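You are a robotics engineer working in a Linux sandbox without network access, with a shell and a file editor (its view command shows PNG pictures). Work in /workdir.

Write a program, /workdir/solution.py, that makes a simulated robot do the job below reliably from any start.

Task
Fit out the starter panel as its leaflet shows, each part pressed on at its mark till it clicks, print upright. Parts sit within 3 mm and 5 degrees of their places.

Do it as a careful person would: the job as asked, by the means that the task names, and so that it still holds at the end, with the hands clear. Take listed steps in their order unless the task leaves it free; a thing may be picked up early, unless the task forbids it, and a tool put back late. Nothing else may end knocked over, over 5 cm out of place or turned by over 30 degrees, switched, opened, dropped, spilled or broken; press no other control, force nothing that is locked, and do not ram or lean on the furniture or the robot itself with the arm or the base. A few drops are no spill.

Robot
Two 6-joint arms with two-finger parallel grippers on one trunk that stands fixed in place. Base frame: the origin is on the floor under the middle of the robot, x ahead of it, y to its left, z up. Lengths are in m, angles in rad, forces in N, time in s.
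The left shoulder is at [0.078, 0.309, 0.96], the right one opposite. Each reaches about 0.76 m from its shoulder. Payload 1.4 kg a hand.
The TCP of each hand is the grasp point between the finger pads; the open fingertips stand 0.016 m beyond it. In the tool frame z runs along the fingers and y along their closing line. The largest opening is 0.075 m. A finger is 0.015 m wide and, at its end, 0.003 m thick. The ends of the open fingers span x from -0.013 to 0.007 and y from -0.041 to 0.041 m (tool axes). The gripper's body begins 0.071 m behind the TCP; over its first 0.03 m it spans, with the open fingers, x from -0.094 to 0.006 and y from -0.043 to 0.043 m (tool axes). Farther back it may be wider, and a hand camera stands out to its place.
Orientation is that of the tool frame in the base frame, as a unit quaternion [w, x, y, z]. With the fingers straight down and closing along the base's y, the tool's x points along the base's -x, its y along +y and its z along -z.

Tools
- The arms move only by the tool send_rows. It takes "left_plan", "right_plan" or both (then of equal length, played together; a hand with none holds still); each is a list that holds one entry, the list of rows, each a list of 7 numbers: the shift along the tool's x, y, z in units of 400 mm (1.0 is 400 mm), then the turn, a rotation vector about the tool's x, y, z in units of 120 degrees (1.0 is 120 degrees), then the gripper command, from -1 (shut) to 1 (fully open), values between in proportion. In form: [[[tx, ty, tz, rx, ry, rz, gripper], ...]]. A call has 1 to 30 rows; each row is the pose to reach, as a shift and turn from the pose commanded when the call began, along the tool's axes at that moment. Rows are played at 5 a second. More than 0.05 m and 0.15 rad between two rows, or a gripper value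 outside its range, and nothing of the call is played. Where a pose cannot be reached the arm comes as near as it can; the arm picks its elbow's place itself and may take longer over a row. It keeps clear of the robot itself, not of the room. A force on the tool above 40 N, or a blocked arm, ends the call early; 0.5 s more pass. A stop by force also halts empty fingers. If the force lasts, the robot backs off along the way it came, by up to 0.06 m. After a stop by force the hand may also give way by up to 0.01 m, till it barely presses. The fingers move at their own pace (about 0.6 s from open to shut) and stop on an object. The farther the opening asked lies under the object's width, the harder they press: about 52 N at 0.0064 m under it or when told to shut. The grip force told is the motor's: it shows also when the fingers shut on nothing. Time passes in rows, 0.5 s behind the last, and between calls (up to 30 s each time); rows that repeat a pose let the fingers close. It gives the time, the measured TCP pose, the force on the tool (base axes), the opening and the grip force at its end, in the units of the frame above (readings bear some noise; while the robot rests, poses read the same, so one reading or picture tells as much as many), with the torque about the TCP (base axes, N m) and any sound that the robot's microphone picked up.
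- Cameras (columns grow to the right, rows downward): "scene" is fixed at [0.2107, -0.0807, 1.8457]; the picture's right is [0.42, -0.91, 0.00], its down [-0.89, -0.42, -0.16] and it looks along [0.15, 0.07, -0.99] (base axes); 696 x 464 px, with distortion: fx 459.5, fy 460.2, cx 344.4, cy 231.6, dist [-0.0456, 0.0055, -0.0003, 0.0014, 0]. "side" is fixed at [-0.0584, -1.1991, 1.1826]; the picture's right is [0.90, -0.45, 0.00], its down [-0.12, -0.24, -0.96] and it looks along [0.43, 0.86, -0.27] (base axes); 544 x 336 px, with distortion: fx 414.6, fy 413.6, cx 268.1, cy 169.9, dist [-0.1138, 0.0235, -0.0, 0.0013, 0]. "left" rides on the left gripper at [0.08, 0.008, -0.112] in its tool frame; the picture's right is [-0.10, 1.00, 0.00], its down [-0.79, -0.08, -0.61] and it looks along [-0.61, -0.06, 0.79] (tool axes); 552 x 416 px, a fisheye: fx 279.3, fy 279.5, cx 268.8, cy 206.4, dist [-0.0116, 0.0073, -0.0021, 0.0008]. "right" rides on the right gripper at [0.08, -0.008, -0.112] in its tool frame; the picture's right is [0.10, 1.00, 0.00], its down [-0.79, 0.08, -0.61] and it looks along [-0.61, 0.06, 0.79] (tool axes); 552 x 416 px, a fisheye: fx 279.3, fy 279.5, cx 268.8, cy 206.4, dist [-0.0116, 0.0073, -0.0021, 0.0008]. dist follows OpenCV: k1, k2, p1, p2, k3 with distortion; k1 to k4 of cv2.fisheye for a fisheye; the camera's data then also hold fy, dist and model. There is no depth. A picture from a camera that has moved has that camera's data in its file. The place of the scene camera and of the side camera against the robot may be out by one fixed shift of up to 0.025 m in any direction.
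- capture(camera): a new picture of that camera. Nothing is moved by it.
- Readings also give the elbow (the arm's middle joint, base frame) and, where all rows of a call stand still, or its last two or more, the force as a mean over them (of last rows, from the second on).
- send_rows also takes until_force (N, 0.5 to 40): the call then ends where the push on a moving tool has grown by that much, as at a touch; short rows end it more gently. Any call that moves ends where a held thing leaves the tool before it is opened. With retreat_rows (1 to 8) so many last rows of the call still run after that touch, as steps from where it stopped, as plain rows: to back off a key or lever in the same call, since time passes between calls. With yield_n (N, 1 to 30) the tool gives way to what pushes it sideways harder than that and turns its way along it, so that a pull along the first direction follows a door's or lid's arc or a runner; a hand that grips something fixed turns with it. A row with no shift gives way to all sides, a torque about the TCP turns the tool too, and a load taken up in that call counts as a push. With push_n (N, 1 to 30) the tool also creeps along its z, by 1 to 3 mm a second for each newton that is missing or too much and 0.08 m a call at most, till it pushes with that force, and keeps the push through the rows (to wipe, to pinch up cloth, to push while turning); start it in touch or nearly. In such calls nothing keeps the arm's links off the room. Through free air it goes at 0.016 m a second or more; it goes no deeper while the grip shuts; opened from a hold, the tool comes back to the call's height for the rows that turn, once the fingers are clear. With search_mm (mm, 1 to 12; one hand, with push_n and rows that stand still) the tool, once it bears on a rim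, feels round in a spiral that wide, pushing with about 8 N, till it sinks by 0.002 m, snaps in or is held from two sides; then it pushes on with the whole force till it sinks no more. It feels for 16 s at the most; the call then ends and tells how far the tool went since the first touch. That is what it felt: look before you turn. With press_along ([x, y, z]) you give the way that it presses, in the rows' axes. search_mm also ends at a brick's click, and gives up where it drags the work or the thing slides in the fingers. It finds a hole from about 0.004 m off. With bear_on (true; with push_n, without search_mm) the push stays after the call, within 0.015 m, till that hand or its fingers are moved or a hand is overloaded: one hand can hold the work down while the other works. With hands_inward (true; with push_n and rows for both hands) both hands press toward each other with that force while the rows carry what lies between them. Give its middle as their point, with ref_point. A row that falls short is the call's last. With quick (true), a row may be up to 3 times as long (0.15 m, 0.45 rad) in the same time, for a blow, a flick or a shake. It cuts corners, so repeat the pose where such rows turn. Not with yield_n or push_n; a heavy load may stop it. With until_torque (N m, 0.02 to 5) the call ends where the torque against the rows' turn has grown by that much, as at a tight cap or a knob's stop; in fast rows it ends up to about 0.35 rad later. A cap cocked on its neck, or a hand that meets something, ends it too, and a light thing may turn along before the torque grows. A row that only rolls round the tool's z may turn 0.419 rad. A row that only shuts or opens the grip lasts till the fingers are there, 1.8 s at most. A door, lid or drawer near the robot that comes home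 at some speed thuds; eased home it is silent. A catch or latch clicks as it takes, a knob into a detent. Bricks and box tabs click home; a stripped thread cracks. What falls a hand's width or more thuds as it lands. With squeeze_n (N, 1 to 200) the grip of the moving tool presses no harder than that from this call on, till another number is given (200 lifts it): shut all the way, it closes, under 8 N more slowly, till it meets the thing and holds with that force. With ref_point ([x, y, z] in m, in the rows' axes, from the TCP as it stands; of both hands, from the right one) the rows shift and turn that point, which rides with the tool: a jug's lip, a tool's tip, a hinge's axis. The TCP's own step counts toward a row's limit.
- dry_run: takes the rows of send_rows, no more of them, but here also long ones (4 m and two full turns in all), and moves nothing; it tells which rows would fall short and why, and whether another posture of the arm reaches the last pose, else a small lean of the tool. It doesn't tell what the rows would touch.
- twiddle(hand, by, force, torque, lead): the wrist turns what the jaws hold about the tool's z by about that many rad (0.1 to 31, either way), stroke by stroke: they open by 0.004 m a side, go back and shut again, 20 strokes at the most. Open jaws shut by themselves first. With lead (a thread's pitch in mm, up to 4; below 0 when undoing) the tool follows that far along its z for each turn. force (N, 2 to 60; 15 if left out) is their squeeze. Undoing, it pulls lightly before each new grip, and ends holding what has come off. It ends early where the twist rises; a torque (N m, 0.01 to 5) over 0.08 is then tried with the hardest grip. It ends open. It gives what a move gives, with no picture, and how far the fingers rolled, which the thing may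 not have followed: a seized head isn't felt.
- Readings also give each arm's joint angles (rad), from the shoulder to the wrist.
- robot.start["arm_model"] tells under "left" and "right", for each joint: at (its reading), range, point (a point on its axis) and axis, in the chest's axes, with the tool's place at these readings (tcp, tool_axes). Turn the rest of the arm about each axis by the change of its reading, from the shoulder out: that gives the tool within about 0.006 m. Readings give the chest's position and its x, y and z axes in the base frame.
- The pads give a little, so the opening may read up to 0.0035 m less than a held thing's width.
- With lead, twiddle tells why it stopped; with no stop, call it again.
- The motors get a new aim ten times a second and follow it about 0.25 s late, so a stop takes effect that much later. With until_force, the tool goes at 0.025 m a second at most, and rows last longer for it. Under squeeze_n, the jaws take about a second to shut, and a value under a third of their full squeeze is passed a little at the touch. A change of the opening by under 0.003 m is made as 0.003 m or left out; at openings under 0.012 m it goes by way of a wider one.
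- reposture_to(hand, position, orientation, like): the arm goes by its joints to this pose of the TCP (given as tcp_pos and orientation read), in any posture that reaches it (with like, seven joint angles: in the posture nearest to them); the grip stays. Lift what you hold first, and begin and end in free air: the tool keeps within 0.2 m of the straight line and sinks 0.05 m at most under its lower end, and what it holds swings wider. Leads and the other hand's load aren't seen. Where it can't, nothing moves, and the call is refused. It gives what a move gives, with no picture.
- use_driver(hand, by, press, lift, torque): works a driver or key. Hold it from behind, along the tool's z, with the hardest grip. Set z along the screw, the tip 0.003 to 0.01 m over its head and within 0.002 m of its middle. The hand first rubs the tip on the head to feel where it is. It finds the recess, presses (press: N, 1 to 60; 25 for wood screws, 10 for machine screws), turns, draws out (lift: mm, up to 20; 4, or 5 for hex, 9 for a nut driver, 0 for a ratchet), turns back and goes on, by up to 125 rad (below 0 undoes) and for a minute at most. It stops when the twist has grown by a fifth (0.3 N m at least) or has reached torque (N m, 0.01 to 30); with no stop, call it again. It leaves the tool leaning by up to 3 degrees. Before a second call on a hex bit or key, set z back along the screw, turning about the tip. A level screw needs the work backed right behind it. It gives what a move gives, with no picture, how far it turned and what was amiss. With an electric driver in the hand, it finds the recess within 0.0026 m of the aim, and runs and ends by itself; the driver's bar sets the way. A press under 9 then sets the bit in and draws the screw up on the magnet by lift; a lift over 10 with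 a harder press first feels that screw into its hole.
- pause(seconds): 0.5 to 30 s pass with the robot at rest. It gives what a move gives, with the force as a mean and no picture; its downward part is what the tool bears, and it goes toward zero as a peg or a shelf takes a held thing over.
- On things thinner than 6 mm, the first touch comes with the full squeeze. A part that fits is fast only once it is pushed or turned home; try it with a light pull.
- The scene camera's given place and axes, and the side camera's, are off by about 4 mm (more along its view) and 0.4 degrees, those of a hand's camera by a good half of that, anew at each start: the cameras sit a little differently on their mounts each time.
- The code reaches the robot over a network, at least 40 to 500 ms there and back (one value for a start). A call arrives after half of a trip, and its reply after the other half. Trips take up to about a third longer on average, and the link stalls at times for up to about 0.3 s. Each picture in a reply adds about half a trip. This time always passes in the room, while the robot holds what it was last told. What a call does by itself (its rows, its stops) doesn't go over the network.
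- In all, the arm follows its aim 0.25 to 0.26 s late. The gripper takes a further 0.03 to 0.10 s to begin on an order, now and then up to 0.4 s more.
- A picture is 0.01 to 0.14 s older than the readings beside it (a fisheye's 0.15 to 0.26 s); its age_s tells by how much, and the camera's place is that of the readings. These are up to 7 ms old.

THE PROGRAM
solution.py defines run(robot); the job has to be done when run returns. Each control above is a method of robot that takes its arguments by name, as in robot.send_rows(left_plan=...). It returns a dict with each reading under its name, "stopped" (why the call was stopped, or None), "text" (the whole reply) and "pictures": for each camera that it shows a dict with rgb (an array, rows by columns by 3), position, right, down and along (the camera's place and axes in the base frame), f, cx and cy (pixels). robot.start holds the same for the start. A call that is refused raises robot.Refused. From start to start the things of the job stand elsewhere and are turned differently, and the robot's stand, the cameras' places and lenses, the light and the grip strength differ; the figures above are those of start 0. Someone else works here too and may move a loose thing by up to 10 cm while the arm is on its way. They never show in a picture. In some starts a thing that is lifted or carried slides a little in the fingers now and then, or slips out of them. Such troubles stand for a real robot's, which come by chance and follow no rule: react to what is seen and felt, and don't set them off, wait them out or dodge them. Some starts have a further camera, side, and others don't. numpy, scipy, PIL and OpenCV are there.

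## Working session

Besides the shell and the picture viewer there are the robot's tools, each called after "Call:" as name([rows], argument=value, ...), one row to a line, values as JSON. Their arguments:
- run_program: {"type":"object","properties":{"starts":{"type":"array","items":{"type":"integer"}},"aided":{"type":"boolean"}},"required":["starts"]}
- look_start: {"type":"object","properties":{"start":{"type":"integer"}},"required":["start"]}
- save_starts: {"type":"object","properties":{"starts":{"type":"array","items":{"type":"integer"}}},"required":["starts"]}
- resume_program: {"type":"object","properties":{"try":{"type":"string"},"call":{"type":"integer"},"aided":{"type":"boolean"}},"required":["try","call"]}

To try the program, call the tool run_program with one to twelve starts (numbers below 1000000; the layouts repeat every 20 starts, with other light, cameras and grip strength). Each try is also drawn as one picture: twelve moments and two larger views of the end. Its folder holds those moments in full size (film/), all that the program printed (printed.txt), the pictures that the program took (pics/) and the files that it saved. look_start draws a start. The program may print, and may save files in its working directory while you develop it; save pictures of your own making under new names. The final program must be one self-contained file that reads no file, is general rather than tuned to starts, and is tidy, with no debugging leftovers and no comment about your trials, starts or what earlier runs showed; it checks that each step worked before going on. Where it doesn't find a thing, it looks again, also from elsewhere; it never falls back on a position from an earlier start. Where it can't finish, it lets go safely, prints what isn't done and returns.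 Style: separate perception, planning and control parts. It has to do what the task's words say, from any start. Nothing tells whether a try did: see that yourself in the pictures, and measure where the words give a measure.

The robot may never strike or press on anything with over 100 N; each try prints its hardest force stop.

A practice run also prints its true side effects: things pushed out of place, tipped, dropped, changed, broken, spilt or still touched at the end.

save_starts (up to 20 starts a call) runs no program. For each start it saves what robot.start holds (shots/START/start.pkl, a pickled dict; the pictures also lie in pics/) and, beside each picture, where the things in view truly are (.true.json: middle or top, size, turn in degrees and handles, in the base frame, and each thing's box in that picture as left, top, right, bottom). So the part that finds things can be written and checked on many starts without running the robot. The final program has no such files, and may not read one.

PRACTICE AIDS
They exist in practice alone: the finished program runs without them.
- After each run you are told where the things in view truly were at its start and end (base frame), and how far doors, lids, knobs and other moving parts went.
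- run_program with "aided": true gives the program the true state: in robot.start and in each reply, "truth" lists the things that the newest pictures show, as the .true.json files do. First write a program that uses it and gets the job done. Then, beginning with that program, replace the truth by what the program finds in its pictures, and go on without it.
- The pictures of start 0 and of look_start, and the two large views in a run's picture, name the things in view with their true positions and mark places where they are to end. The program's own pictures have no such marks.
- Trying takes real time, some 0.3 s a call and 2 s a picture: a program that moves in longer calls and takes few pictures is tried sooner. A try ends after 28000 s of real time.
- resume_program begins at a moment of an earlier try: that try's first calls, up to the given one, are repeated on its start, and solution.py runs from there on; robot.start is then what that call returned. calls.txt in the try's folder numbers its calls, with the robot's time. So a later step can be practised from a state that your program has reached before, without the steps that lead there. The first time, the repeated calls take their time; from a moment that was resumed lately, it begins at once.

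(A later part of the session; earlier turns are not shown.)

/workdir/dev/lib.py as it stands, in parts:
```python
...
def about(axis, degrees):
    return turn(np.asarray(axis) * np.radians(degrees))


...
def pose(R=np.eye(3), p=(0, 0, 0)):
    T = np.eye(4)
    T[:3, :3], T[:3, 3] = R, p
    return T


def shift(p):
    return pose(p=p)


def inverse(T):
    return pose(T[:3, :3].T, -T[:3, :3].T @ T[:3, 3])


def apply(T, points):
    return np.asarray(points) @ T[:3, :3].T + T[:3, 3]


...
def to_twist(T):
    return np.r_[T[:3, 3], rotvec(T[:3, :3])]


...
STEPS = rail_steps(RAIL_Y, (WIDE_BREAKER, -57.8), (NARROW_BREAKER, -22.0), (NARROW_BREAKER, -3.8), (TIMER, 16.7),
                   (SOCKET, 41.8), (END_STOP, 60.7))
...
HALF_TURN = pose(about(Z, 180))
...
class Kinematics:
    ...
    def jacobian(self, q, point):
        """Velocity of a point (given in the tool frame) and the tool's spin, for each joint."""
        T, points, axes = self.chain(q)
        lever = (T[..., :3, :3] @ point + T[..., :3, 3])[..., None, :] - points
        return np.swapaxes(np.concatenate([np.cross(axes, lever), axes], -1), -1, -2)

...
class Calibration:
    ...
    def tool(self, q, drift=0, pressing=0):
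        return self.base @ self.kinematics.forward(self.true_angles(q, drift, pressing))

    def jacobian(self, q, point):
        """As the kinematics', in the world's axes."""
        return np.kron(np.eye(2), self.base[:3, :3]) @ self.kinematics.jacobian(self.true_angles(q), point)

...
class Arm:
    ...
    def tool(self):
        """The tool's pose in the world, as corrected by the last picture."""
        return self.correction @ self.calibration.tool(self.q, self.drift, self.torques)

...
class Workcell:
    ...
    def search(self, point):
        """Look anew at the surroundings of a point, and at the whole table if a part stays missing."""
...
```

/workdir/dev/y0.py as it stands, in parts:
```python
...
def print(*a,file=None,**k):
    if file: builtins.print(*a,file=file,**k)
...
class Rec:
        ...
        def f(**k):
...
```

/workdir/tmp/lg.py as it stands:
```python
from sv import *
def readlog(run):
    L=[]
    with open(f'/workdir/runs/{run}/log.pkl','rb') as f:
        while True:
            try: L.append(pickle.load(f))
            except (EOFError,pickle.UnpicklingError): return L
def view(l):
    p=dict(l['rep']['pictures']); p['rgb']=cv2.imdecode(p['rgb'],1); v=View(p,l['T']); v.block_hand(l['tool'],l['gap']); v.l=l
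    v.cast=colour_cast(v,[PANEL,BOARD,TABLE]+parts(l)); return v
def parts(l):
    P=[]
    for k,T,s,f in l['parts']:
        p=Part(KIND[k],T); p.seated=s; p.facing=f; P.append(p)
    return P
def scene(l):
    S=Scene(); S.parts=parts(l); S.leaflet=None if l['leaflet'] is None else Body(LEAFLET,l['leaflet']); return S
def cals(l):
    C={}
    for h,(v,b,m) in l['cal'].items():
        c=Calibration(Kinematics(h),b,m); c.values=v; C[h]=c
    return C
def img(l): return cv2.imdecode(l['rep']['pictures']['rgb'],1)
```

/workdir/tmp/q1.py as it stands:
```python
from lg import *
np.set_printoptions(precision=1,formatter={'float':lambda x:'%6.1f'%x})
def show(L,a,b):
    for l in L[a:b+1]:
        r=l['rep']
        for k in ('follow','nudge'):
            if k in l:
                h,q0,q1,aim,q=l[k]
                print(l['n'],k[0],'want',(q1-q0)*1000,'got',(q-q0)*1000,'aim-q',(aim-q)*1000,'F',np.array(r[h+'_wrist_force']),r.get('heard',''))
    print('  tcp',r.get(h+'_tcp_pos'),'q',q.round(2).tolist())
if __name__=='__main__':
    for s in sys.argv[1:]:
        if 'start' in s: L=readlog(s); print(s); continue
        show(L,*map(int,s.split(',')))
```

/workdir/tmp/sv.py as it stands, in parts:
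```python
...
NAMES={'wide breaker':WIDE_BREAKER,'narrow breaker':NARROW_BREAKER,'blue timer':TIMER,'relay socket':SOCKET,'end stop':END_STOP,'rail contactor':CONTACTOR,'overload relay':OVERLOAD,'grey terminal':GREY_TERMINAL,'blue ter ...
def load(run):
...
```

```bash
cd /workdir; python tmp/q1.py 013_start4 158,179 190,205 | cut -c1-175
```

```text
013_start4
158 n want [ -24.1    0.0    0.0  -11.3  -41.7  -14.6] got [ -22.7   -1.1    4.1  -16.9  -38.7  -15.4] aim-q [  -6.5  -11.1   -7.2   -9.8  -11.0  -12.5] F [   2.0   -1.9   -2.
159 n want [   0.0    0.0    0.0    0.0    0.0   12.8] got [  -0.2    0.4    0.7   -1.1   -0.4   15.4] aim-q [   1.7  -12.7   -3.7   -1.2    2.8   11.0] F [  -5.0    4.6   -2.
160 n want [   0.0    0.0    0.0    4.0    0.0  -13.8] got [   0.0    0.1   -0.5    9.8   -0.1  -11.3] aim-q [   1.5  -12.3   -2.5    5.0    2.6  -15.8] F [  -5.4    3.4   -2.
161 n want [   0.0    0.0    0.0   -5.8    0.0   -4.0] got [   0.0   -0.0   -0.7  -14.2    0.8  -12.2] aim-q [   1.5  -12.2   -2.3   -6.9    1.6   -5.2] F [   8.3   -5.7   -0.
162 n want [   0.0    0.0    0.0    8.4    0.0   12.6] got [  -0.0   -0.3   -0.3    9.3   -0.2   12.3] aim-q [   1.5  -12.0   -2.7    9.9    2.7   13.9] F [   0.9   -0.5   -2.
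163 n want [   0.0    0.0    0.0    0.0    0.0   -4.0] got [   0.0   -0.1    0.6   -1.0   -1.1   -4.2] aim-q [   1.5  -12.2   -3.7   -1.2    3.6  -13.2] F [   3.1   -2.8   -2.
165 n want [   0.0    9.0    0.0    7.0    0.0    4.0] got [   0.2    0.9   14.4   -0.9    0.2    6.4] aim-q [   1.3   24.0  -17.4   18.9    2.2   11.2] F [  -2.4    2.5   -0.
166 n want [   0.0    0.0    0.0    0.0    0.0   -9.5] got [   0.1   -0.4   -1.7    7.2    0.1  -13.6] aim-q [   1.4  -11.8   -1.3   -9.1    2.3   -9.2] F [  -2.6    2.6   -2.
167 n want [   0.0    0.0    0.0   -7.4    0.0    9.1] got [  -0.0    0.1    9.9  -21.4    0.8    6.4] aim-q [   1.6  -12.3  -13.0   -3.4    1.6   16.3] F [   2.8   -3.5   -1.
168 n want [   0.0   -9.8   10.0    0.0    0.0    6.8] got [   0.1  -11.1   11.8    2.5   -1.0    6.9] aim-q [   1.5  -41.3   11.1   -4.6    3.4   13.4] F [  12.5  -10.3   -1.
169 n want [   0.0    0.0    0.0    0.0    0.0  -16.1] got [  -0.1   -0.4   11.0   -4.2    0.5  -18.1] aim-q [   1.6  -11.8  -14.0    2.2    2.0  -11.3] F [  -0.6    0.8   -3.
170 n want [   0.0    0.0   -8.9    0.0    0.0   15.2] got [   0.0   -0.4   -3.3   -1.3   -0.9    9.2] aim-q [   1.5  -11.7  -24.5   -0.7    3.3   19.5] F [  -6.1    5.1   -3.
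172 n want [  15.0    0.0    0.0    0.0   38.7   10.2] got [  13.8    1.6    3.7   -1.1   34.1    9.2] aim-q [   9.3  -13.7   -6.8   -0.8   18.1   14.6] F [   8.9   -6.6    0.
173 n want [   0.0    0.0    0.0    0.0    0.0  -10.4] got [   0.0    0.1    3.0   -1.3   -1.8   -7.5] aim-q [   1.5  -12.2   -6.1   -0.4    5.0  -16.3] F [   4.8   -4.3   -1.
174 n want [   0.0   -9.0    0.0    0.0    0.0  -10.0] got [   0.0  -14.2   -1.5    1.5    0.4  -11.0] aim-q [   1.5  -34.8   -1.6   -3.5    2.8  -12.4] F [  11.8   -8.4   -1.
175 n want [   0.0    9.8    0.0    0.0    0.0    0.0] got [   0.0   -0.5    5.3   -2.5   -0.1   -0.0] aim-q [   1.5   26.2   -8.4    0.6    3.3    0.1] F [  -2.3    2.4    0.
176 n want [   0.0    9.0    0.0   -4.7    5.0   23.0] got [   0.1    3.9    1.5  -11.1    3.2   25.5] aim-q [   1.5   23.5   -4.6   -8.3   15.3   11.1] F [  -0.4   -0.2    2.
177 n want [   0.0    0.0    0.0    6.2    0.0   -8.7] got [   0.0   -2.3    2.0   -1.8   -0.4  -13.4] aim-q [   1.5   -9.8   -5.1   19.0    3.6   -8.8] F [   6.7   -5.4   -0.
179 n want [   0.0   17.5    0.0    0.0    0.0    0.0] got [  -0.0   12.3    1.6   -1.2    0.4   -0.0] aim-q [   1.5   21.1   -4.7   -0.6    2.8    0.1] F [  -3.6    2.3    0.
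  tcp [0.4667, -0.0032, 0.8107] q [0.68, 1.1, 0.8, 1.12, 1.48, -0.9]
190 n want [  -9.4    9.0    0.0    0.0  -11.3  -16.9] got [  -3.7    5.3    4.2   -2.6   -8.1  -19.3] aim-q [ -10.7   19.6   -7.2    1.0  -10.5  -10.8] F [  -6.1    3.9    0.
191 n want [  -4.1    0.0    0.0    0.0    0.0    0.0] got [  -1.1   -0.3   -2.2    1.2    2.5   -0.3] aim-q [ -10.5  -11.9   -0.8   -2.9    0.6    0.5] F [   6.1   -5.9   -0.
192 n want [   0.0    0.0    0.0    0.0    5.0    4.0] got [  -0.1    0.5   -0.7    0.2    1.4    4.5] aim-q [   1.6  -12.6   -2.2   -1.9   17.0   13.0] F [   0.8   -0.7   -0.
193 n want [  -1.5    0.0    0.0    0.0    0.0    0.0] got [   0.1   -0.2    1.1   -0.5    1.1    0.0] aim-q [ -11.7  -11.9   -4.1   -1.2    2.0    0.1] F [   5.9   -5.7   -0.
195 n want [   0.0    0.0    0.0    0.0    7.8    0.0] got [  -0.3   -0.9    0.4   -0.1    8.1   -0.0] aim-q [   1.8  -11.3   -3.4   -1.6   13.2    0.1] F [   4.4   -3.9   -0.
197 n want [   0.0    0.0    0.0    0.0    0.0   -6.1] got [   0.1    0.9   -1.5    0.4   -2.3   -4.2] aim-q [   1.4  -13.1   -1.6   -2.2    5.7  -15.2] F [   5.3   -6.2    0.
198 n want [  -1.8    0.0    0.0    0.0    0.0    4.0] got [  -0.0   -0.1   14.2   -8.3   -0.2    5.2] aim-q [  -6.9  -12.1  -17.2    6.6    3.5   12.3] F [  10.8   -9.4   -0.
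199 n want [  -1.5   -9.0    0.0    0.0    0.0  -10.0] got [  -0.2  -11.8    3.5   -0.6    0.1   -9.5] aim-q [  -8.9  -37.4   -6.5   -1.2    3.2  -13.9] F [  11.2   -9.4   -1.
200 n want [   0.0    9.0   -8.0    0.0    5.0   16.0] got [   1.0   -2.0    0.6   -3.2   10.0   20.5] aim-q [   0.5   27.0  -27.5    1.5    8.6    9.0] F [  -8.2    7.2    0.
201 n want [   0.0    9.0    0.0    0.0   -5.0  -16.0] got [   0.0   12.7   -0.0    0.1   -5.5  -16.4] aim-q [   1.5   14.8   -3.0   -1.7   -6.3  -12.9] F [  -5.4    3.7    0.
202 n want [   0.0   -9.0    0.0    0.0    0.0    0.0] got [   1.2  -29.5   16.9   -5.5   -1.8   -0.3] aim-q [   0.3  -22.1  -19.9    3.6    5.2    0.4] F [  10.6   -7.0   -1.
204 n want [   0.0   18.1    0.0    0.0    0.0    0.0] got [   0.5    0.9   19.2   -6.8   -2.2   -0.0] aim-q [   1.0   33.1  -22.2    5.2    5.6    0.1] F [  -1.4    2.3    0.
205 n want [   0.0   18.1    0.0    0.0    0.0    0.0] got [   0.1   12.4   -0.6   -2.6   -2.5    0.0] aim-q [   1.4   26.7   -2.3    1.4    5.8    0.1] F [ -10.1    8.5    1.
  tcp [0.462, -0.0041, 0.8103] q [0.69, 1.11, 0.79, 1.15, 1.48, -0.91]
```

```bash
cd /workdir; cat > tmp/q3.py <<'EOF'
import sys,re,pickle,numpy as np
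def logq(run):
    Q={}
    with open(run+'/log.pkl','rb') as f:
        while True:
            try: l=pickle.load(f)
            except Exception: return Q
            if 'q' in l: Q[l['n']]=(l['q'],l['tool'])
def vec(s): return np.array(s.split(),float)
def attempts(run):
    Q=logq(run); A=[]; cur=None; n=0; k=0
    for l in open(run+'/out.txt'):
        m=re.search(r'#(\d+)',l)
        if m: n=int(m.group(1))
        m=re.search(r"load \['([\d.]+)",l)
        if m: lm=float(m.group(1))
        if l.startswith('STEP'): w=l.split(); step=int(w[1]); hand='L' if ' left ' in l else 'R'; cur=None
        m=re.search(r'goal \[(.*?)\] leeway (\S+)',l)
        if m: goal=vec(m.group(1)); k=0; lee=float(m.group(2))
        m=re.search(r' at \[(.*?)\] ([\d.]+)$',l)
        if m and not l.startswith('STEP'): at=float(m.group(2)); cur=None; snug=False
        if 'snug True' in l: snug=True
        m=re.search(r' F(\d+) \[(.*?)\]',l)
        if m:
            if cur is None: cur=dict(run=run,step=step,hand=hand,n=n,q=Q[n][0],lean=np.degrees(np.arccos(-Q[n][1][2,2])),at=at,F=[],ok=False,goal=goal,k=k,snug=snug,lm=lm,lee=lee); A.append(cur); k+=1
            cur['F'].append(vec(m.group(2)))
        if 'click at' in l and cur: cur['ok']=True
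        m=re.search(r'SEATED.*\[(.*?)\]',l)
        if m and cur: cur['end']=vec(m.group(1))
    return A
if __name__=='__main__':
    bad='-b' in sys.argv
    for run in [a for a in sys.argv[1:] if a[0]!='-']:
        print(run)
        for a in attempts(run):
            if bad and a['ok']: continue
            F=a['F']; s=' '.join('%.1f,%.1f,%.0f'%tuple(f[:3]) for f in F)
            print('%2d%s #%d q2 %.1f ln%2.0f g%.1f at%.1f m%.2f %s %s r(%d,%d,%d) %s'%(a['step'],a['hand'],a['n'],a['q'][2],a['lean'],a['goal'][0],a['at'],a['lm'],'S' if a['snug'] else '',s,*F[-1][3:],'OK %.1f'%a.get('end',[9])[0] if a['ok'] else 'no'))
EOF
python tmp/q3.py runs/013*
```

```text
runs/013_start20
 1L #214 q2 0.6 ln30 g-0.4 at1.6 m0.79  -0.0,-1.2,6 0.9,1.9,6 0.9,1.9,5 0.9,2.0,3 0.9,2.0,3 r(14,4,-6) OK 0.5
 2R #319 q2 0.8 ln23 g0.7 at0.6 m0.80 S 0.2,-0.1,7 0.1,-0.0,5 0.0,0.0,4 r(-10,-3,-4) OK 0.3
 3R #400 q2 0.8 ln19 g0.1 at0.7 m0.65  0.1,-0.1,7 -0.1,-0.1,6 -0.2,-0.1,4 -3.7,-0.1,4 r(-14,62,-10) no
 3R #463 q2 0.7 ln14 g0.1 at0.6 m0.66 S 0.1,-0.1,7 0.1,-0.1,6 0.1,-0.0,5 0.1,-0.0,2 r(-9,6,9) OK 0.6
 4R #548 q2 0.8 ln 6 g1.0 at2.0 m0.78  2.0,-0.2,1 1.8,-0.1,1 2.0,-0.2,1 1.9,-0.2,1 2.0,-0.1,0 2.0,-0.2,-0 r(-15,22,-10) no
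 4R #580 q2 0.8 ln 8 g1.0 at0.8 m0.96  0.7,-0.6,7 1.9,-1.0,0 1.8,-1.0,0 1.8,-1.0,-0 1.6,-0.9,-0 1.6,-0.9,-0 r(-8,28,-2) no
 4R #615 q2 0.8 ln 8 g1.0 at1.0 m0.95 S 0.3,-1.2,7 -1.4,0.8,1 -1.8,0.7,1 -2.0,0.6,1 -2.0,0.6,1 r(-1,20,12) OK -0.5
 5R #663 q2 0.7 ln 1 g-0.3 at2.0 m0.96 S 2.0,0.2,6 1.7,0.2,5 1.7,0.2,4 r(-16,-18,-14) OK 1.3
 6L #704 q2 1.0 ln 1 g-0.4 at1.3 m0.84  0.3,0.5,7 0.3,0.5,6 0.3,0.6,5 0.4,0.6,3 r(-5,-5,-6) OK 0.1
 7R #747 q2 1.4 ln15 g-0.2 at0.7 m0.77 S 0.5,0.1,7 0.3,0.1,6 -0.1,0.1,5 -0.1,0.1,5 -0.1,0.1,5 -0.1,0.1,5 r(-9,3,-21) no
 7R #785 q2 1.5 ln15 g-0.2 at0.9 m0.72 S 1.7,-0.7,5 1.3,-0.6,4 1.3,-0.6,4 1.3,-0.7,4 r(2,6,24) OK 1.1
 8R #820 q2 2.0 ln41 g-0.9 at0.5 m0.79  1.0,-1.0,5 2.8,-0.5,0 2.8,-0.5,0 2.9,-0.5,0 r(-8,7,7) no
 8R #838 q2 2.0 ln39 g-0.9 at0.6 m0.82  1.0,-0.5,5 2.5,-1.2,0 2.4,-1.2,0 2.5,-1.1,0 r(-9,7,3) no
 8R #863 q2 2.0 ln39 g-0.9 at0.6 m0.81 S 0.3,0.4,7 0.3,0.4,6 0.3,0.4,5 0.3,0.4,2 r(9,3,18) OK 1.3
 9R #934 q2 1.8 ln 8 g1.5 at0.6 m0.71  2.1,-1.0,5 2.6,-0.4,-1 2.5,-0.4,-1 2.4,-0.4,-1 r(-4,22,0) no
 9R #954 q2 1.8 ln 6 g1.5 at0.7 m0.71  2.4,-1.6,5 2.8,-1.0,-1 2.8,-1.0,-1 2.8,-1.0,-1 r(-3,11,2) no
 9R #977 q2 1.8 ln 5 g1.5 at0.6 m0.72 S 3.2,-0.3,5 2.8,0.3,-0 2.9,0.3,-0 2.9,0.3,-1 r(-6,-7,-6) no
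 9R #992 q2 1.8 ln 5 g1.5 at0.6 m0.71  2.7,-0.7,4 3.9,-0.5,-1 4.2,-0.5,-0 r(-6,-61,6) no
runs/013_start22
 0R #126 q2 1.8 ln62 g-0.4 at0.6 m0.77  -0.1,-0.1,7 0.2,-0.0,6 0.2,-0.1,6 0.4,-0.1,3 r(6,-5,9) OK 0.3
 2L #229 q2 0.9 ln22 g-0.4 at0.7 m0.76  0.3,-0.3,7 0.2,-0.3,5 0.1,-0.3,3 r(-30,20,9) OK -0.5
 3L #274 q2 0.8 ln22 g0.1 at0.8 m0.74  0.0,-0.1,7 0.1,-0.1,6 0.2,-0.1,5 r(-3,6,-18) OK 0.2
 4R #359 q2 1.6 ln 7 g-0.7 at0.6 m0.75 S 0.6,-1.1,6 -0.1,-0.1,0 0.0,-0.1,0 0.0,-0.1,0 r(-5,6,0) OK -0.2
 5R #436 q2 1.6 ln 0 g0.2 at1.0 m0.89  1.0,0.2,7 1.0,0.2,6 1.0,0.2,4 r(-4,-26,1) OK 0.5
 6L #470 q2 1.5 ln 1 g-0.4 at0.7 m0.85  -0.1,0.5,6 -0.1,0.6,6 -0.1,0.6,5 -0.0,0.5,3 r(-2,10,-1) OK -0.3
 7R #505 q2 1.9 ln15 g-0.2 at0.6 m0.75 S 0.9,-0.0,6 0.6,-0.0,6 0.4,0.0,5 0.1,-0.0,3 0.0,-0.0,3 r(-8,1,-10) OK 0.2
 9L #692 q2 1.0 ln 1 g0.4 at0.6 m0.77  -0.1,-0.2,6 -2.0,-0.4,-2 -2.0,-0.4,-2 -2.0,-0.4,-2 -2.0,-0.4,-2 r(-1,23,6) no
 9L #737 q2 1.1 ln 1 g0.4 at0.6 m0.98  -3.0,-0.5,2 -0.5,-0.3,-2 -0.6,-0.4,-2 -0.6,-0.4,-2 -0.6,-0.4,-2 -0.5,-0.3,-2 r(-10,-10,-18) no
 9L #762 q2 1.0 ln 2 g0.4 at0.7 m0.68  -0.3,0.0,6 -2.3,-1.2,-1 -2.3,-1.2,-1 -2.3,-1.2,-1 r(-10,7,-3) no
 9L #794 q2 0.9 ln 4 g0.4 at3.5 m0.73  -3.2,-1.2,7 -1.2,1.2,4 -2.1,0.8,-2 -2.1,0.8,-2 r(-4,-12,11) no
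 9L #816 q2 0.8 ln 6 g0.4 at0.7 m0.77  0.4,-0.1,2 -1.0,-0.5,-1 -1.1,-0.5,-1 -1.2,-0.5,-1 -1.3,-0.5,-1 -1.3,-0.4,-1 r(-25,45,-2) no
 9L #861 q2 1.0 ln 1 g0.4 at0.7 m0.75  0.5,0.1,7 -1.6,-0.6,-2 -1.7,-0.6,-2 -1.5,-0.6,-2 -1.5,-0.6,-2 -1.5,-0.6,-2 r(-4,24,-9) no
 9L #927 q2 1.0 ln 2 g0.4 at0.9 m0.85  -0.4,0.3,6 -1.8,-0.5,-0 -1.9,-0.5,-1 -1.9,-0.5,-0 -1.8,-0.5,-1 -1.8,-0.4,-1 r(-41,12,6) no
 9L #962 q2 1.0 ln 1 g0.4 at1.6 m0.88  -1.2,0.5,7 -3.1,-1.2,-1 -3.0,-1.2,-1 -3.0,-1.2,-1 r(-35,30,6) no
 9L #983 q2 1.1 ln 1 g0.4 at0.7 m0.91  0.3,0.5,6 0.0,0.5,5 -1.6,0.5,1 r(-15,-9,4) OK -1.0
10L #1042 q2 0.9 ln 0 g0.4 at0.6 m0.74  0.4,-0.0,7 0.4,-0.0,6 0.5,-0.0,4 0.6,-0.0,2 r(-3,13,-4) OK -0.3
runs/013_start37
 1L #275 q2 0.9 ln 1 g-0.4 at0.6 m0.73  -0.0,0.5,6 -0.1,0.5,5 -0.1,0.5,3 r(0,13,7) OK -0.2
 2L #307 q2 0.9 ln 1 g0.1 at0.4 m0.79 S 0.3,-0.1,6 0.1,-0.1,6 0.1,0.0,4 -0.1,0.1,3 r(-12,12,4) OK -0.2
 3L #439 q2 0.7 ln 1 g0.8 at0.7 m0.75 S 0.6,-0.4,8 -0.4,-0.4,6 -0.4,-0.4,4 r(-19,15,11) OK -0.4
 4L #477 q2 0.9 ln 9 g0.9 at0.6 m0.00 S -0.2,-0.3,4 -0.5,-0.2,0 -0.3,-0.3,0 0.1,-0.4,-0 r(-22,8,0) OK 0.1
 5L #553 q2 1.0 ln15 g-0.3 at0.7 m0.98 S 1.2,0.1,6 1.1,0.1,5 0.3,-0.1,3 r(-7,2,9) OK 0.4
 6L #621 q2 1.9 ln 1 g-0.4 at1.0 m0.85 S 0.1,0.5,7 0.1,0.5,6 0.0,0.5,5 0.1,0.5,4 0.1,0.5,3 r(-7,4,-7) OK -0.3
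 7R #660 q2 1.4 ln15 g-0.3 at0.6 m0.79  0.5,-0.0,7 0.5,-0.1,6 0.6,-0.1,5 0.6,-0.1,4 0.5,-0.1,4 0.5,-0.1,4 r(-6,-2,14) no
 7R #706 q2 1.4 ln15 g-0.3 at0.4 m0.78  0.7,-0.1,7 0.7,-0.0,6 0.7,-0.1,5 0.6,-0.1,4 r(-8,0,9) OK 0.9
 9L #873 q2 1.6 ln 1 g-0.4 at0.7 m0.62  -2.1,-0.9,5 -1.9,-0.2,0 r(-6,13,-6) OK -0.8
10L #923 q2 1.5 ln 1 g0.4 at0.7 m0.69 S 0.3,-0.1,6 0.3,-0.0,6 0.3,-0.0,5 0.4,-0.0,4 0.4,-0.1,3 r(0,1,18) OK -0.7
11R #982 q2 2.3 ln52 g0.4 at0.3 m0.84  0.7,-0.3,5 2.6,-0.3,1 2.7,-0.3,1 2.5,-0.3,1 r(-5,-19,-6) no
11R #998 q2 2.3 ln52 g0.4 at0.6 m0.89  1.0,-1.1,4 2.4,-1.0,1 2.3,-0.9,1 2.2,-0.9,0 r(-1,-7,-5) no
11R #1016 q2 2.3 ln52 g0.4 at0.9 m0.83  1.3,0.1,6 3.7,0.4,1 3.5,0.5,1 3.7,0.5,0 r(0,-15,-12) no
11R #1034 q2 2.3 ln52 g0.4 at0.7 m0.86  1.0,-0.3,5 2.9,-0.3,1 2.9,-0.2,1 2.8,-0.2,1 r(-3,-22,-10) no
11L #1076 q2 1.4 ln 2 g-0.4 at0.7 m0.79  -0.7,0.3,7 -0.9,0.3,7 -1.0,0.4,7 -1.2,0.5,7 -1.2,0.6,7 -0.2,3.0,3 r(-19,45,-9) no
11L #1108 q2 1.5 ln 1 g-0.4 at1.5 m0.68  -0.2,0.0,7 -0.3,-0.3,-0 -0.2,-0.3,-0 -0.1,-0.4,0 -0.0,-0.4,0 0.1,-0.4,0 r(4,-44,18) no
11L #1167 q2 1.5 ln 1 g-0.4 at1.1 m0.80 S 0.2,-0.1,7 -0.6,-0.1,6 -1.1,-0.0,4 -1.4,-0.1,3 r(-11,42,4) OK -0.7
runs/013_start4
 0L #98 q2 0.9 ln 1 g-0.4 at0.4 m0.75  0.8,-0.4,7 0.8,-0.4,5 0.9,-0.4,4 0.6,-0.4,3 r(-15,7,4) OK -0.0
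 1L #134 q2 0.9 ln 7 g0.4 at1.0 m0.68  -0.4,-0.5,6 -0.4,-0.6,5 -0.6,-0.7,3 r(-22,7,-3) OK -1.1
 2L #180 q2 0.8 ln 7 g0.0 at2.6 m0.71  -0.2,2.5,8 -0.4,2.0,7 -0.4,2.0,7 -0.5,2.1,7 r(1,-1,-4) no
 2L #206 q2 0.8 ln 7 g0.0 at4.2 m0.72  -0.4,-3.5,7 -0.1,-1.4,6 -0.2,-1.2,2 r(-4,11,-16) OK -0.6
 3L #354 q2 0.8 ln16 g0.7 at1.6 m0.75  0.7,-0.3,7 0.8,-0.3,6 0.7,-0.3,5 0.6,-0.2,4 r(-39,-23,0) OK 1.4
 5R #561 q2 0.8 ln 1 g0.4 at1.2 m0.84  0.0,-0.1,8 -0.0,-0.1,7 -0.0,-0.0,5 r(-8,3,1) OK 0.1
 6L #603 q2 1.7 ln 1 g-0.4 at1.1 m0.85 S -0.1,0.6,7 -0.1,0.6,6 -0.1,0.6,5 -0.1,0.6,4 -0.1,0.6,3 r(-8,11,11) OK -0.2
 7R #645 q2 1.6 ln 8 g-0.2 at0.7 m0.78 S 1.2,0.2,8 1.0,0.0,5 1.0,0.0,5 0.8,0.0,4 r(-14,0,3) OK 0.9
 8L #704 q2 1.4 ln 1 g0.3 at1.0 m0.00  1.0,-0.2,6 0.9,-0.2,5 0.9,-0.2,4 1.1,-0.2,2 r(2,1,11) OK 0.3
 9L #776 q2 1.3 ln 1 g-0.4 at1.4 m0.65  2.1,-0.2,8 2.5,-0.2,6 2.5,-0.2,6 2.6,-0.2,4 r(-14,-40,14) no
 9L #833 q2 1.3 ln 1 g-0.4 at0.9 m0.74 S 1.0,0.5,9 0.8,-0.0,6 0.7,-0.0,4 0.5,0.0,2 r(-22,30,9) OK 0.4
10R #893 q2 2.4 ln53 g-0.0 at0.5 m0.78 S -0.6,-0.0,7 -0.9,0.0,7 -0.9,-0.1,6 -1.0,-0.1,4 r(-4,-2,5) OK 1.2
11R #957 q2 2.4 ln53 g-0.7 at0.4 m0.83 S 0.7,-0.5,5 2.9,-0.4,1 2.7,-0.3,0 2.7,-0.4,0 r(-2,-18,1) no
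11R #981 q2 2.4 ln53 g-0.7 at0.6 m0.84 S 1.5,-1.1,5 3.0,-1.0,1 2.8,-1.2,0 2.6,-1.0,0 r(-1,-23,7) no
11R #1001 q2 2.4 ln53 g-0.7 at0.6 m0.91 S 1.1,-0.4,6 3.0,0.3,0 3.1,0.3,0 3.1,0.3,0 r(3,-26,-11) no
11R #1019 q2 2.4 ln53 g-0.7 at0.4 m0.89 S 1.0,-0.5,6 3.2,-0.5,0 3.2,-0.4,0 3.2,-0.3,0 r(0,-25,-6) no
11L #1090 q2 1.1 ln 1 g-0.7 at1.8 m0.81  0.1,-0.0,6 -0.2,-0.0,5 -0.3,-0.0,5 r(-22,31,-2) OK 1.7
12R #1141 q2 2.4 ln53 g-1.2 at0.5 m0.87 S 0.6,-0.7,5 3.1,-0.5,1 3.2,-0.4,1 3.3,-0.4,1 r(-2,-8,0) no
12R #1155 q2 2.4 ln52 g-1.2 at0.7 m0.84 S 1.3,-1.1,6 1.6,-1.1,2 2.0,-1.1,1 2.0,-1.0,1 r(-2,7,-7) no
12R #1174 q2 2.4 ln51 g-1.2 at0.5 m0.91  0.8,-0.2,6 3.6,0.4,1 3.7,0.4,1 3.2,0.5,0 r(0,-29,-11) no
```

```bash
cd /workdir; cat > tmp/q4.py <<'EOF'
from lg import *
np.set_printoptions(precision=1,formatter={'float':lambda x:'%5.1f'%x})
def trace(L,a,b):
    last=None
    for l in L[:b+1]:
        if 'step' in l: step=STEPS[l['step']]
        if 'held_T' in l: last=l
        if l['n']<a or last is None: continue
        seat=step.seat; h=last['cam']; c=cals(last)[h]; T=last['held_T']; r=l['rep']
        tr=[t for t in r.get('truth',[]) if NAMES.get(t['name']) is step.kind]
        if 'T' in l:
            t=min(tr,key=lambda t:np.linalg.norm(apply(inverse(W),t['centre'])-apply(T,step.kind.shape.middle))) if tr else None
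            print(l['n'],'  seen',(T[:3,3]-seat[:3,3])*1000,'mid',(apply(T,step.kind.shape.middle)-apply(seat,step.kind.shape.middle))*1000,*(['true',(apply(inverse(W),t['centre'])-apply(seat,step.kind.shape.middle))*1000,t.get('yaw'),t.get('tilt')] if t else []),r.get('heard','')); continue
        e=l.get('follow') or l.get('nudge'); q=e[4] if e else np.delete(r[h+'_joint angles'],2)
        T=last['tool']@inverse(c.tool(last['q'],0,last['torques']))@c.tool(q,0,l['tq'])@inverse(last['tool'])@T
        J=c.jacobian(q,apply(inverse(last['tool']),last['held_T'][:3,3]))[:3]
        print(l['n'],'f' if 'follow' in l else 'n' if 'nudge' in l else ' ','read',(T[:3,3]-seat[:3,3])*1000,'ask',l['tq']@np.linalg.pinv(J),'Fz %.0f'%r[h+'_wrist_force'][2],r.get('heard',''),(r['stopped'] or '')[:50])
if __name__=='__main__':
  for s in sys.argv[1:]:
    if 'start' in s:
        L=readlog(s); print(s,[(l['n'],l['rep']['heard']) for l in L if l['kind']=='capture' and 'heard' in l['rep']]); c=[t for t in L[0]['rep']['truth'] if t['name']=='rail contactor'][0]['centre']; W=pose(about(Z,-90),(c[0]+.055,c[1]-.185,.7368)); continue
    trace(L,*map(int,s.split(','))); print()
EOF
python tmp/q4.py 013_start22 689,712 980,989 013_start4 954,966
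```

```text
013_start22 []
689 n read [  1.3   0.1  10.2] ask [  0.0   0.0   0.0] Fz -1  
690   seen [  1.3   0.8  10.3] mid [  1.5   0.7  10.3] true [  0.5   1.0  10.7] -90.0 1 
691 n read [ -0.3  -0.6   5.7] ask [  0.0   0.0   0.0] Fz 2  
692   seen [ -0.5  -0.2   6.3] mid [ -0.0  -0.2   6.3] true [ -1.5  -0.0   6.7] -90.0 1 
693 n read [ -2.5  -0.7  -1.2] ask [ -0.0  -0.0  -5.0] Fz 2  
694   seen [ -2.4  -0.4  -1.5] mid [ -1.9  -0.3  -1.5] true [ -2.5  -0.0  -0.3] -90.0 2 
695 n read [ -3.0  -0.6  -2.2] ask [ -0.0  -0.0 -10.0] Fz 10  
696   seen [ -2.4  -0.4  -1.6] mid [ -1.9  -0.3  -1.6] true [ -2.5  -0.0  -0.3] -90.0 2 
697 n read [ -3.4   0.0  -2.1] ask [ -0.0  -0.0 -15.0] Fz 16  
698   seen [ -2.4  -0.4  -1.6] mid [ -1.9  -0.3  -1.6] true [ -2.5  -0.0  -0.3] -90.0 2 
699 n read [ -3.7  -0.1  -1.8] ask [ -0.0  -0.0 -20.0] Fz 21  
700   seen [ -2.4  -0.4  -1.6] mid [ -1.9  -0.3  -1.6] true [ -2.5  -0.0  -0.3] -90.0 2 
701 f read [  0.3   0.4   7.3] ask [  0.0   0.0   0.0] Fz -7  
702 n read [  0.9   0.5   7.3] ask [  0.0   0.0   0.0] Fz -6  
703 n read [  0.5   0.3   7.2] ask [  0.0   0.0   0.0] Fz -5  
704 n read [  0.6   0.3   7.3] ask [  0.0   0.0   0.0] Fz -8  
705 f read [ -1.3   0.8  57.2] ask [  0.0   0.0   0.0] Fz -3  
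706   seen [ -1.6  -0.5  54.6] mid [ -0.9  -0.3  54.6] true [ -1.5  -0.0  54.7] -90.0 2 
707 f read [-251.8  39.7  40.9] ask [  0.0   0.0   0.0] Fz 3  
708 f read [-249.6  41.9  -1.8] ask [  0.0   0.0   0.0] Fz 3  
709   seen [-251.5  43.1   0.0] mid [-251.6  42.9   0.0] true [-250.5  43.0   0.7] -91.0 1 
710 n read [-255.0  38.7  -6.4] ask [  0.0   0.0   0.0] Fz 2  
711 n read [-256.2  37.3  -8.4] ask [ -0.0  -0.0  -3.0] Fz 4  
712 n read [-255.4  37.5  -8.1] ask [  0.0   0.0   0.0] Fz 1  

980 n read [ -1.1   0.9   8.3] ask [  0.0   0.0   0.0] Fz -4  
981   seen [ -0.5  -0.7   7.6] mid [ -0.4  -0.3   7.6] true [ -1.5  -0.0   7.7] -90.0 1 
982 n read [ -0.8  -0.9   4.4] ask [  0.0   0.0   0.0] Fz 0  
983   seen [ -0.1  -0.2   6.0] mid [ -0.0   0.1   6.0] true [ -0.5  -0.0   6.7] -90.0 1 
984 n read [ -0.4  -0.3   4.4] ask [ -0.0  -0.0  -5.0] Fz 6  
985   seen [ -0.4  -0.2   4.8] mid [ -0.2   0.1   4.8] true [ -0.5  -0.0   5.7] -90.0 1 
986 n read [ -0.8  -0.3   2.7] ask [ -0.0  -0.0 -10.0] Fz 10  
987   seen [ -2.0  -0.2   1.4] mid [ -2.2   0.1   1.4] true [ -0.5  -0.0   3.7] -90.0 1 
988 n read [ -2.2  -0.4  -2.8] ask [ -0.1  -0.0 -15.0] Fz 14 snap 
989 n read [ -0.2  -0.4  -1.0] ask [  0.0   0.0   0.0] Fz 1  

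013_start4 []
954 n read [  1.3   2.4  10.4] ask [  0.0   0.0   0.0] Fz -1  
955   seen [  0.3   2.2  10.7] mid [  0.3   2.1  10.7] true [  2.3   2.0   9.7] -89.0 1 
956 n read [  2.3  -0.6   5.2] ask [  0.0   0.0   0.0] Fz 2  
957   seen [  1.4  -0.5   5.4] mid [  1.3  -0.4   5.4] true [  3.3  -0.0   4.7] -89.0 1 
958 n read [  3.9   0.1   1.3] ask [ -1.5  -0.0  -5.0] Fz 2  
959   seen [  3.6  -0.4   0.6] mid [  3.2  -0.2   0.6] true [  5.3  -0.0  -0.3] -90.0 0 
960 n read [  3.4   0.5   0.3] ask [ -1.5  -0.0 -10.0] Fz 14  
961   seen [  3.4  -0.3   0.5] mid [  3.0  -0.2   0.5] true [  5.3  -0.0  -0.3] -90.0 0 
962 n read [  3.6   0.2   1.1] ask [ -1.5  -0.0 -15.0] Fz 16  
963   seen [  3.4  -0.4   0.5] mid [  3.0  -0.3   0.5] true [  5.3  -0.0  -0.3] -89.0 0 
964 f read [  5.9  -0.9  14.9] ask [  0.0   0.0   0.0] Fz -5  
965   seen [  3.8  -1.2  15.4] mid [  3.9  -1.3  15.4] true [  6.3  -1.0  14.7] -89.0 1 
966 f read [  0.9  -0.7  10.4] ask [  0.0   0.0   0.0] Fz 3  
```

```bash
cd /workdir; cat > tmp/q5.py <<'EOF'
from lg import *
import q3
np.set_printoptions(precision=1,formatter={'float':lambda x:'%5.1f'%x})
rows=[]
for run in sys.argv[1:]:
    L=readlog(run.split('/')[1]); c=[t for t in L[0]['rep']['truth'] if t['name']=='rail contactor'][0]['centre']; W=pose(about(Z,-90),(c[0]+.055,c[1]-.185,.7368))
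    for a in q3.attempts(run):
        st=STEPS[a['step']]; n=a['n']; k=n-1
        while 'held_T' not in L[k]: k-=1
        def off(l):
            T=l['held_T']; s=st.seat if T[0,0]>0 else st.seat@HALF_TURN
            return to_twist(shift(-s[:3,3])@T@pose(s[:3,:3].T))*1000
        def tru(l):
            tr=[apply(inverse(W),t['centre'])-apply(st.seat,st.kind.shape.middle) for t in l['rep'].get('truth',[]) if NAMES.get(t['name']) is st.kind]
            return min(tr,key=np.linalg.norm)*1000 if tr else np.full(3,np.nan)
        m=n+1
        while 'held_T' not in L[m]: m+=1
        rows.append((st.kind.name[-8:],not a['ok'],'%s %2d%s #%4d'%(run[-2:],a['step'],a['hand'],n),off(L[k])[:3],off(L[n])[:3],off(L[n])[3:].round().astype(int),'true',tru(L[n]),'%.0f'%tru(L[m])[2]))
for r in sorted(rows,key=lambda r:r[:3]):
    if r[0] in ('terminal','y socket','end stop'): print(r[0][-3:],'no' if r[1] else 'OK',*r[2:])
EOF
python tmp/q5.py runs/013*
```

```text
top OK 20  5R # 663 [  1.3   0.6  10.5] [  1.7   0.2   6.1] [-15 -18 -14] true [  0.3  -0.0   5.6] 5
top OK 22  5R # 436 [  0.4   1.6  10.6] [  0.8   0.2   7.1] [ -4 -21   2] true [  0.3  -0.0   6.6] 6
top OK 37  5L # 553 [  1.0   1.6  10.4] [  0.9   0.1   6.4] [-4  5  8] true [ -0.7  -0.0   6.6] 6
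top OK t4  5R # 561 [ -0.3  -0.0   9.3] [ -0.4  -0.1   8.1] [-9  1 -1] true [ -0.7  -0.0   6.6] 6
nal OK 20  8R # 863 [  1.0   0.2   9.1] [  1.1  -0.3   7.3] [ 7  1 18] true [  1.1  -0.0   6.7] 6
nal OK 22  9L # 983 [ -0.5  -0.7   7.6] [ -0.1  -0.2   6.0] [-15   4   4] true [ -0.5  -0.0   6.7] 6
nal OK 22 10L #1042 [  1.2   0.5   9.5] [ -0.0  -0.0   7.1] [-3 14 -5] true [ -0.1  -0.0   6.7] 6
nal OK 37  9L # 873 [  1.2   0.9  10.5] [ -2.5  -0.9   5.1] [-7 30 -7] true [ -1.5  -1.0   4.7] 1
nal OK 37 10L # 923 [ -0.1   0.1   8.2] [ -0.1  -0.1   6.3] [-1  4 17] true [ -0.1  -0.0   6.7] 7
nal OK 37 11L #1167 [  0.8   1.3   8.7] [ -0.2  -0.1   7.3] [-11  26   5] true [  0.3  -0.0   6.7] 6
nal OK t4  8L # 704 [  1.5   0.5  10.8] [  1.3  -0.2   6.1] [ 3  1 12] true [  1.1  -0.0   6.7] 6
nal OK t4  9L # 833 [  1.9   1.2  11.2] [  0.6   0.5   8.6] [-21  23  10] true [  0.5   1.0   7.7] 7
nal OK t4 10R # 893 [ -0.5   1.9  10.1] [ -0.6  -0.0   7.4] [-6 -3  3] true [  0.9  -0.0   6.7] 6
nal OK t4 11L #1090 [  1.0   0.4  10.9] [  0.8  -0.0   6.3] [-22  24  -2] true [  1.3   1.0   6.7] 6
nal no 20  8R # 820 [  1.3   1.4   9.9] [  1.8  -1.0   5.4] [-21   1   0] true [  2.1  -1.0   4.7] -0
nal no 20  8R # 838 [  1.3   2.5   9.5] [  1.8   0.2   5.2] [-19  -4  -6] true [  2.1   1.0   4.7] -0
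nal no 20  9R # 934 [  3.2   1.0   9.2] [  3.6  -1.0   4.9] [-3 12  1] true [  3.5  -1.0   4.7] -0
nal no 20  9R # 954 [  3.3   1.7  10.0] [  3.9  -0.9   4.6] [-1  5  8] true [  3.5  -1.0   4.7] -0
nal no 20  9R # 977 [  3.8   0.9  10.0] [  4.7  -1.0   4.9] [-10  -8  -4] true [  4.5  -1.0   4.7] -0
nal no 20  9R # 992 [  4.3   1.2  10.1] [  5.0  -0.7   4.3] [ -5 -11   6] true [  4.5  -1.0   4.7] -0
nal no 22  9L # 692 [  1.3   0.8  10.3] [ -0.5  -0.2   6.3] [ 0 21  7] true [ -1.5  -0.0   6.7] -0
nal no 22  9L # 737 [  0.7   0.8  10.1] [ -3.4  -0.5   2.5] [ -9  -4 -19] true [ -3.5  -0.0   4.7] -0
nal no 22  9L # 762 [  0.6   1.4   9.2] [ -0.7   0.7   5.6] [-5 -4 -4] true [ -2.5   1.0   6.7] -0
nal no 22  9L # 794 [ -2.0  -0.7  10.8] [ -3.6  -1.9   6.6] [-11   2  13] true [ -5.5  -2.0   7.7] 5
nal no 22  9L # 816 [  0.8   0.2   9.1] [  0.8  -0.1   2.5] [-22  13  -5] true [ -1.5   1.0   3.7] 1
nal no 22  9L # 861 [  0.5   0.2   7.8] [  0.1   0.1   7.3] [ -1  12 -10] true [ -0.5   1.0   8.7] -0
nal no 22  9L # 927 [  0.8   1.2   9.5] [ -0.8   0.3   5.9] [-38   5   5] true [ -1.5   1.0   6.7] 1
nal no 22  9L # 962 [ -0.6   1.7   9.2] [ -1.6   1.2   7.2] [-26  22   4] true [ -2.5   2.0   7.7] -0
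nal no 37 11L #1076 [  0.7   1.2  10.6] [ -1.1   0.3   7.2] [ 2 10 -8] true [ -0.7   2.0   7.7] 8
nal no 37 11L #1108 [ -0.4   1.1   9.6] [ -0.6   0.7   6.8] [ 16 -12  -3] true [ -1.7  -0.0   6.7] -0
nal no 37 11R # 982 [ -0.3   0.9   8.6] [  0.3  -0.3   5.1] [-4 -9 -4] true [  3.3  -0.0   3.7] -0
nal no 37 11R # 998 [ -1.1   2.5   9.6] [  0.6  -0.4   4.0] [-6 -5 -4] true [  3.3  -0.0   2.7] -0
nal no 37 11R #1016 [ -0.2   1.1   9.4] [  0.9  -0.6   5.7] [-5  0 -5] true [  4.3  -0.0   4.7] -0
nal no 37 11R #1034 [  0.5   1.5   9.0] [  1.4  -0.3   5.2] [ -7 -11  -5] true [  4.3  -0.0   3.7] -0
nal no t4  9L # 776 [  0.6   1.2  10.3] [  1.7  -0.2   7.8] [-14 -34  15] true [  0.5  -0.0   6.7] 6
nal no t4 11R # 957 [  0.3   2.2  10.7] [  1.4  -0.5   5.4] [-7 -7  6] true [  3.3  -0.0   4.7] -0
nal no t4 11R # 981 [  0.8   3.0  10.6] [  2.2  -0.4   4.8] [-10 -13   7] true [  4.3  -0.0   3.7] -0
nal no t4 11R #1001 [  0.9   0.2   9.4] [  1.8  -1.1   6.2] [-9 -5 -9] true [  4.3  -1.0   5.7] -0
nal no t4 11R #1019 [  1.1   2.1  10.5] [  2.5  -0.5   6.2] [-11  -4  -2] true [  5.3  -0.0   5.7] -0
nal no t4 12R #1141 [  0.9   1.3   9.2] [  1.8  -0.7   5.4] [-4 -7  2] true [  4.7  -0.0   4.7] -0
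nal no t4 12R #1155 [  1.8   2.0   9.6] [  2.5  -0.4   5.5] [-12  -3  -4] true [  4.7  -0.0   3.7] 1
nal no t4 12R #1174 [  1.5   0.6   9.4] [  2.0  -0.9   6.1] [ -6 -13  -1] true [  4.7  -1.0   4.7] -0
ket OK 20  4R # 615 [  1.0  -0.5   9.7] [  1.3  -1.9   6.7] [-9  8 12] true [  1.2  -2.0   6.8] 1
ket OK 22  4R # 359 [  0.8   0.6   9.5] [  1.3  -1.1   5.5] [-7  3  1] true [  1.2  -1.0   5.8] 1
ket OK 37  4L # 477 [  2.4   1.4  11.4] [  0.7  -0.3   4.1] [-21   7   2] true [ -0.8  -0.0   4.8] 1
ket no 20  4R # 548 [  2.9   1.8  10.0] [  3.0  -0.2   1.0] [ -4 -25  -9] true [  3.2  -0.0   0.8] 1
ket no 20  4R # 580 [  1.3   1.2   9.9] [  1.8   0.1   7.0] [-7  6 -4] true [  2.2  -0.0   6.8] -0
```

```bash
cd /workdir; python tmp/q4.py 013_start20 401,408 013_start37 662,671 1083,1087 | cut -c1-120; cat > tmp/q6.py <<'EOF'
from lg import *
for s in sys.argv[1:]:
    L=readlog(s.split('/')[-1]); c=[t for t in L[0]['rep']['truth'] if t['name']=='rail contactor'][0]['centre']; W=pose(about(Z,-90),(c[0]+.055,c[1]-.185,.7368)); o=[]
    tr=[l for l in L if len(l['rep'].get('truth',[]))>=14][-1]['rep']['truth']
    for i,st in enumerate(STEPS[:-1]):
        d,t=min([(apply(inverse(W),t['centre'])-apply(st.seat,st.kind.shape.middle),t) for t in tr if NAMES.get(t['name']) is st.kind] or [(np.ones(3),0)],key=lambda x:np.linalg.norm(x[0]))
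        o.append('%d:%.1f,%.0f,%.0f/%d/%s'%(i,*(d*1000),(t['yaw']+90+90)%180-90,t.get('tilt')) if np.linalg.norm(d)<.005 else '%d:-'%i)
    print(s[-8:],*o)
EOF
python tmp/q6.py runs/013*
```

```text
013_start20 []
401 n read [ -1.0   0.6   6.8] ask [  0.0  -0.0  -5.0] Fz 5  
402   seen [ -0.0  -0.1   6.2] mid [  0.3   0.4   6.2] true [  0.3  -0.0   5.7] -90.0 1 
403 n read [ -0.2   1.1   4.8] ask [  0.0  -0.0 -10.0] Fz 12  
404   seen [ -0.0  -0.1   4.2] mid [  0.3   0.3   4.2] true [  0.3  -0.0   3.7] -90.0 1 
405 n read [ -1.4  -0.6   3.4] ask [  0.0  -0.1 -15.0] Fz 16  
406   seen [ -3.6  -0.1   3.8] mid [ -1.4   0.4   3.7] true [  0.3  -0.0   3.7] -90.0 1 
407 f read [ -1.2  -2.3   6.1] ask [  0.0   0.0   0.0] Fz -9  
408 n read [ -0.5  -1.3   6.2] ask [  0.0   0.0   0.0] Fz -6  

013_start37 []
662   seen [  0.2  -0.1   6.3] mid [  0.2   0.1   6.3] true [  1.2  -0.0   6.4] -89.0 1 
663 n read [  0.4   0.7   5.5] ask [  0.0  -0.0 -10.0] Fz 8  
664   seen [  0.3  -0.1   4.9] mid [  0.2   0.1   4.9] true [  1.2  -0.0   5.4] -89.0 1 
665 n read [  0.2   0.3   4.1] ask [  0.0  -0.0 -15.0] Fz 12  
666   seen [  0.3  -0.1   3.9] mid [  0.2   0.2   3.9] true [  1.2  -0.0   4.4] -89.0 1 
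667 n read [  0.4   0.4   4.2] ask [  0.0  -0.0 -20.0] Fz 18  
668   seen [  0.3  -0.1   3.9] mid [  0.2   0.1   3.9] true [  1.2  -0.0   4.4] -89.0 1 
669 n read [  1.7  -0.4   2.5] ask [  0.1  -0.1 -25.1] Fz 20  
670   seen [  0.2  -0.1   3.8] mid [  0.2   0.1   3.8] true [  1.2  -0.0   0.4] -89.0 1 
671 n read [  1.8  -0.3   0.4] ask [  0.2  -0.1 -30.0] Fz 26  

1083 n read [ -2.0  -0.3   6.8] ask [ -0.0  -0.0 -20.0] Fz 22  
1084   seen [ -1.6   0.6   7.2] mid [ -1.1   0.5   7.1] true [ -0.7   2.0   6.7] 91.0 3 
1085 n read [ -1.5   0.5   2.3] ask [ -0.0  -0.1 -25.0] Fz 24  
1086   seen [ -0.6   3.0   2.6] mid [  0.4   3.4   2.6] true [ -0.7   3.0   4.7] 92.0 3 
1087 f read [  2.8   2.2  14.7] ask [  0.0   0.0   0.0] Fz -2  

_start20 0:- 1:0.0,-0,-0/0/0 2:-0.2,-0,-0/0/0 3:-0.7,-0,-0/1/1 4:-0.8,-0,-0/1/0 5:0.3,-0,1/-1/1 6:-0.2,-0,-1/0/0 7:1.2,-0,-1/1/0 8:2.1,-0,1/1/3 9:- 10:- 11:- 12:- 13:- 14:- 15:-
_start22 0:0.8,-0,-0/1/0 1:- 2:-0.2,1,-0/1/1 3:0.3,-0,-0/-1/0 4:0.2,-0,-0/0/0 5:0.3,-0,-0/0/0 6:-0.2,-0,-1/0/0 7:1.2,-0,-1/-1/0 8:- 9:-0.5,-0,-0/0/1 10:-1.1,-0,-0/0/0 11:- 12:- 13:- 14:- 15:-
_start37 0:- 1:0.0,-0,-0/1/0 2:-0.2,-0,-0/0/0 3:-0.7,-0,-0/1/0 4:0.2,-0,-0/0/0 5:-0.7,-0,-0/0/1 6:0.8,-0,-1/0/0 7:1.2,-0,-1/1/0 8:- 9:-1.5,-0,-0/0/1 10:-1.1,-0,-0/1/1 11:-0.7,-0,-0/0/1 12:- 13:- 14:- 15:-
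3_start4 0:-1.2,-0,-0/0/0 1:-1.0,1,-0/-1/1 2:-0.2,-0,-0/-2/0 3:0.3,1,-0/0/2 4:- 5:-0.7,-0,-0/-1/1 6:-0.2,-0,-1/1/0 7:1.2,1,0/0/1 8:0.1,-0,-0/0/0 9:-0.5,1,-0/0/1 10:0.9,-0,-0/0/1 11:1.3,1,-0/0/1 12:- 13:- 14:- 15:-
```

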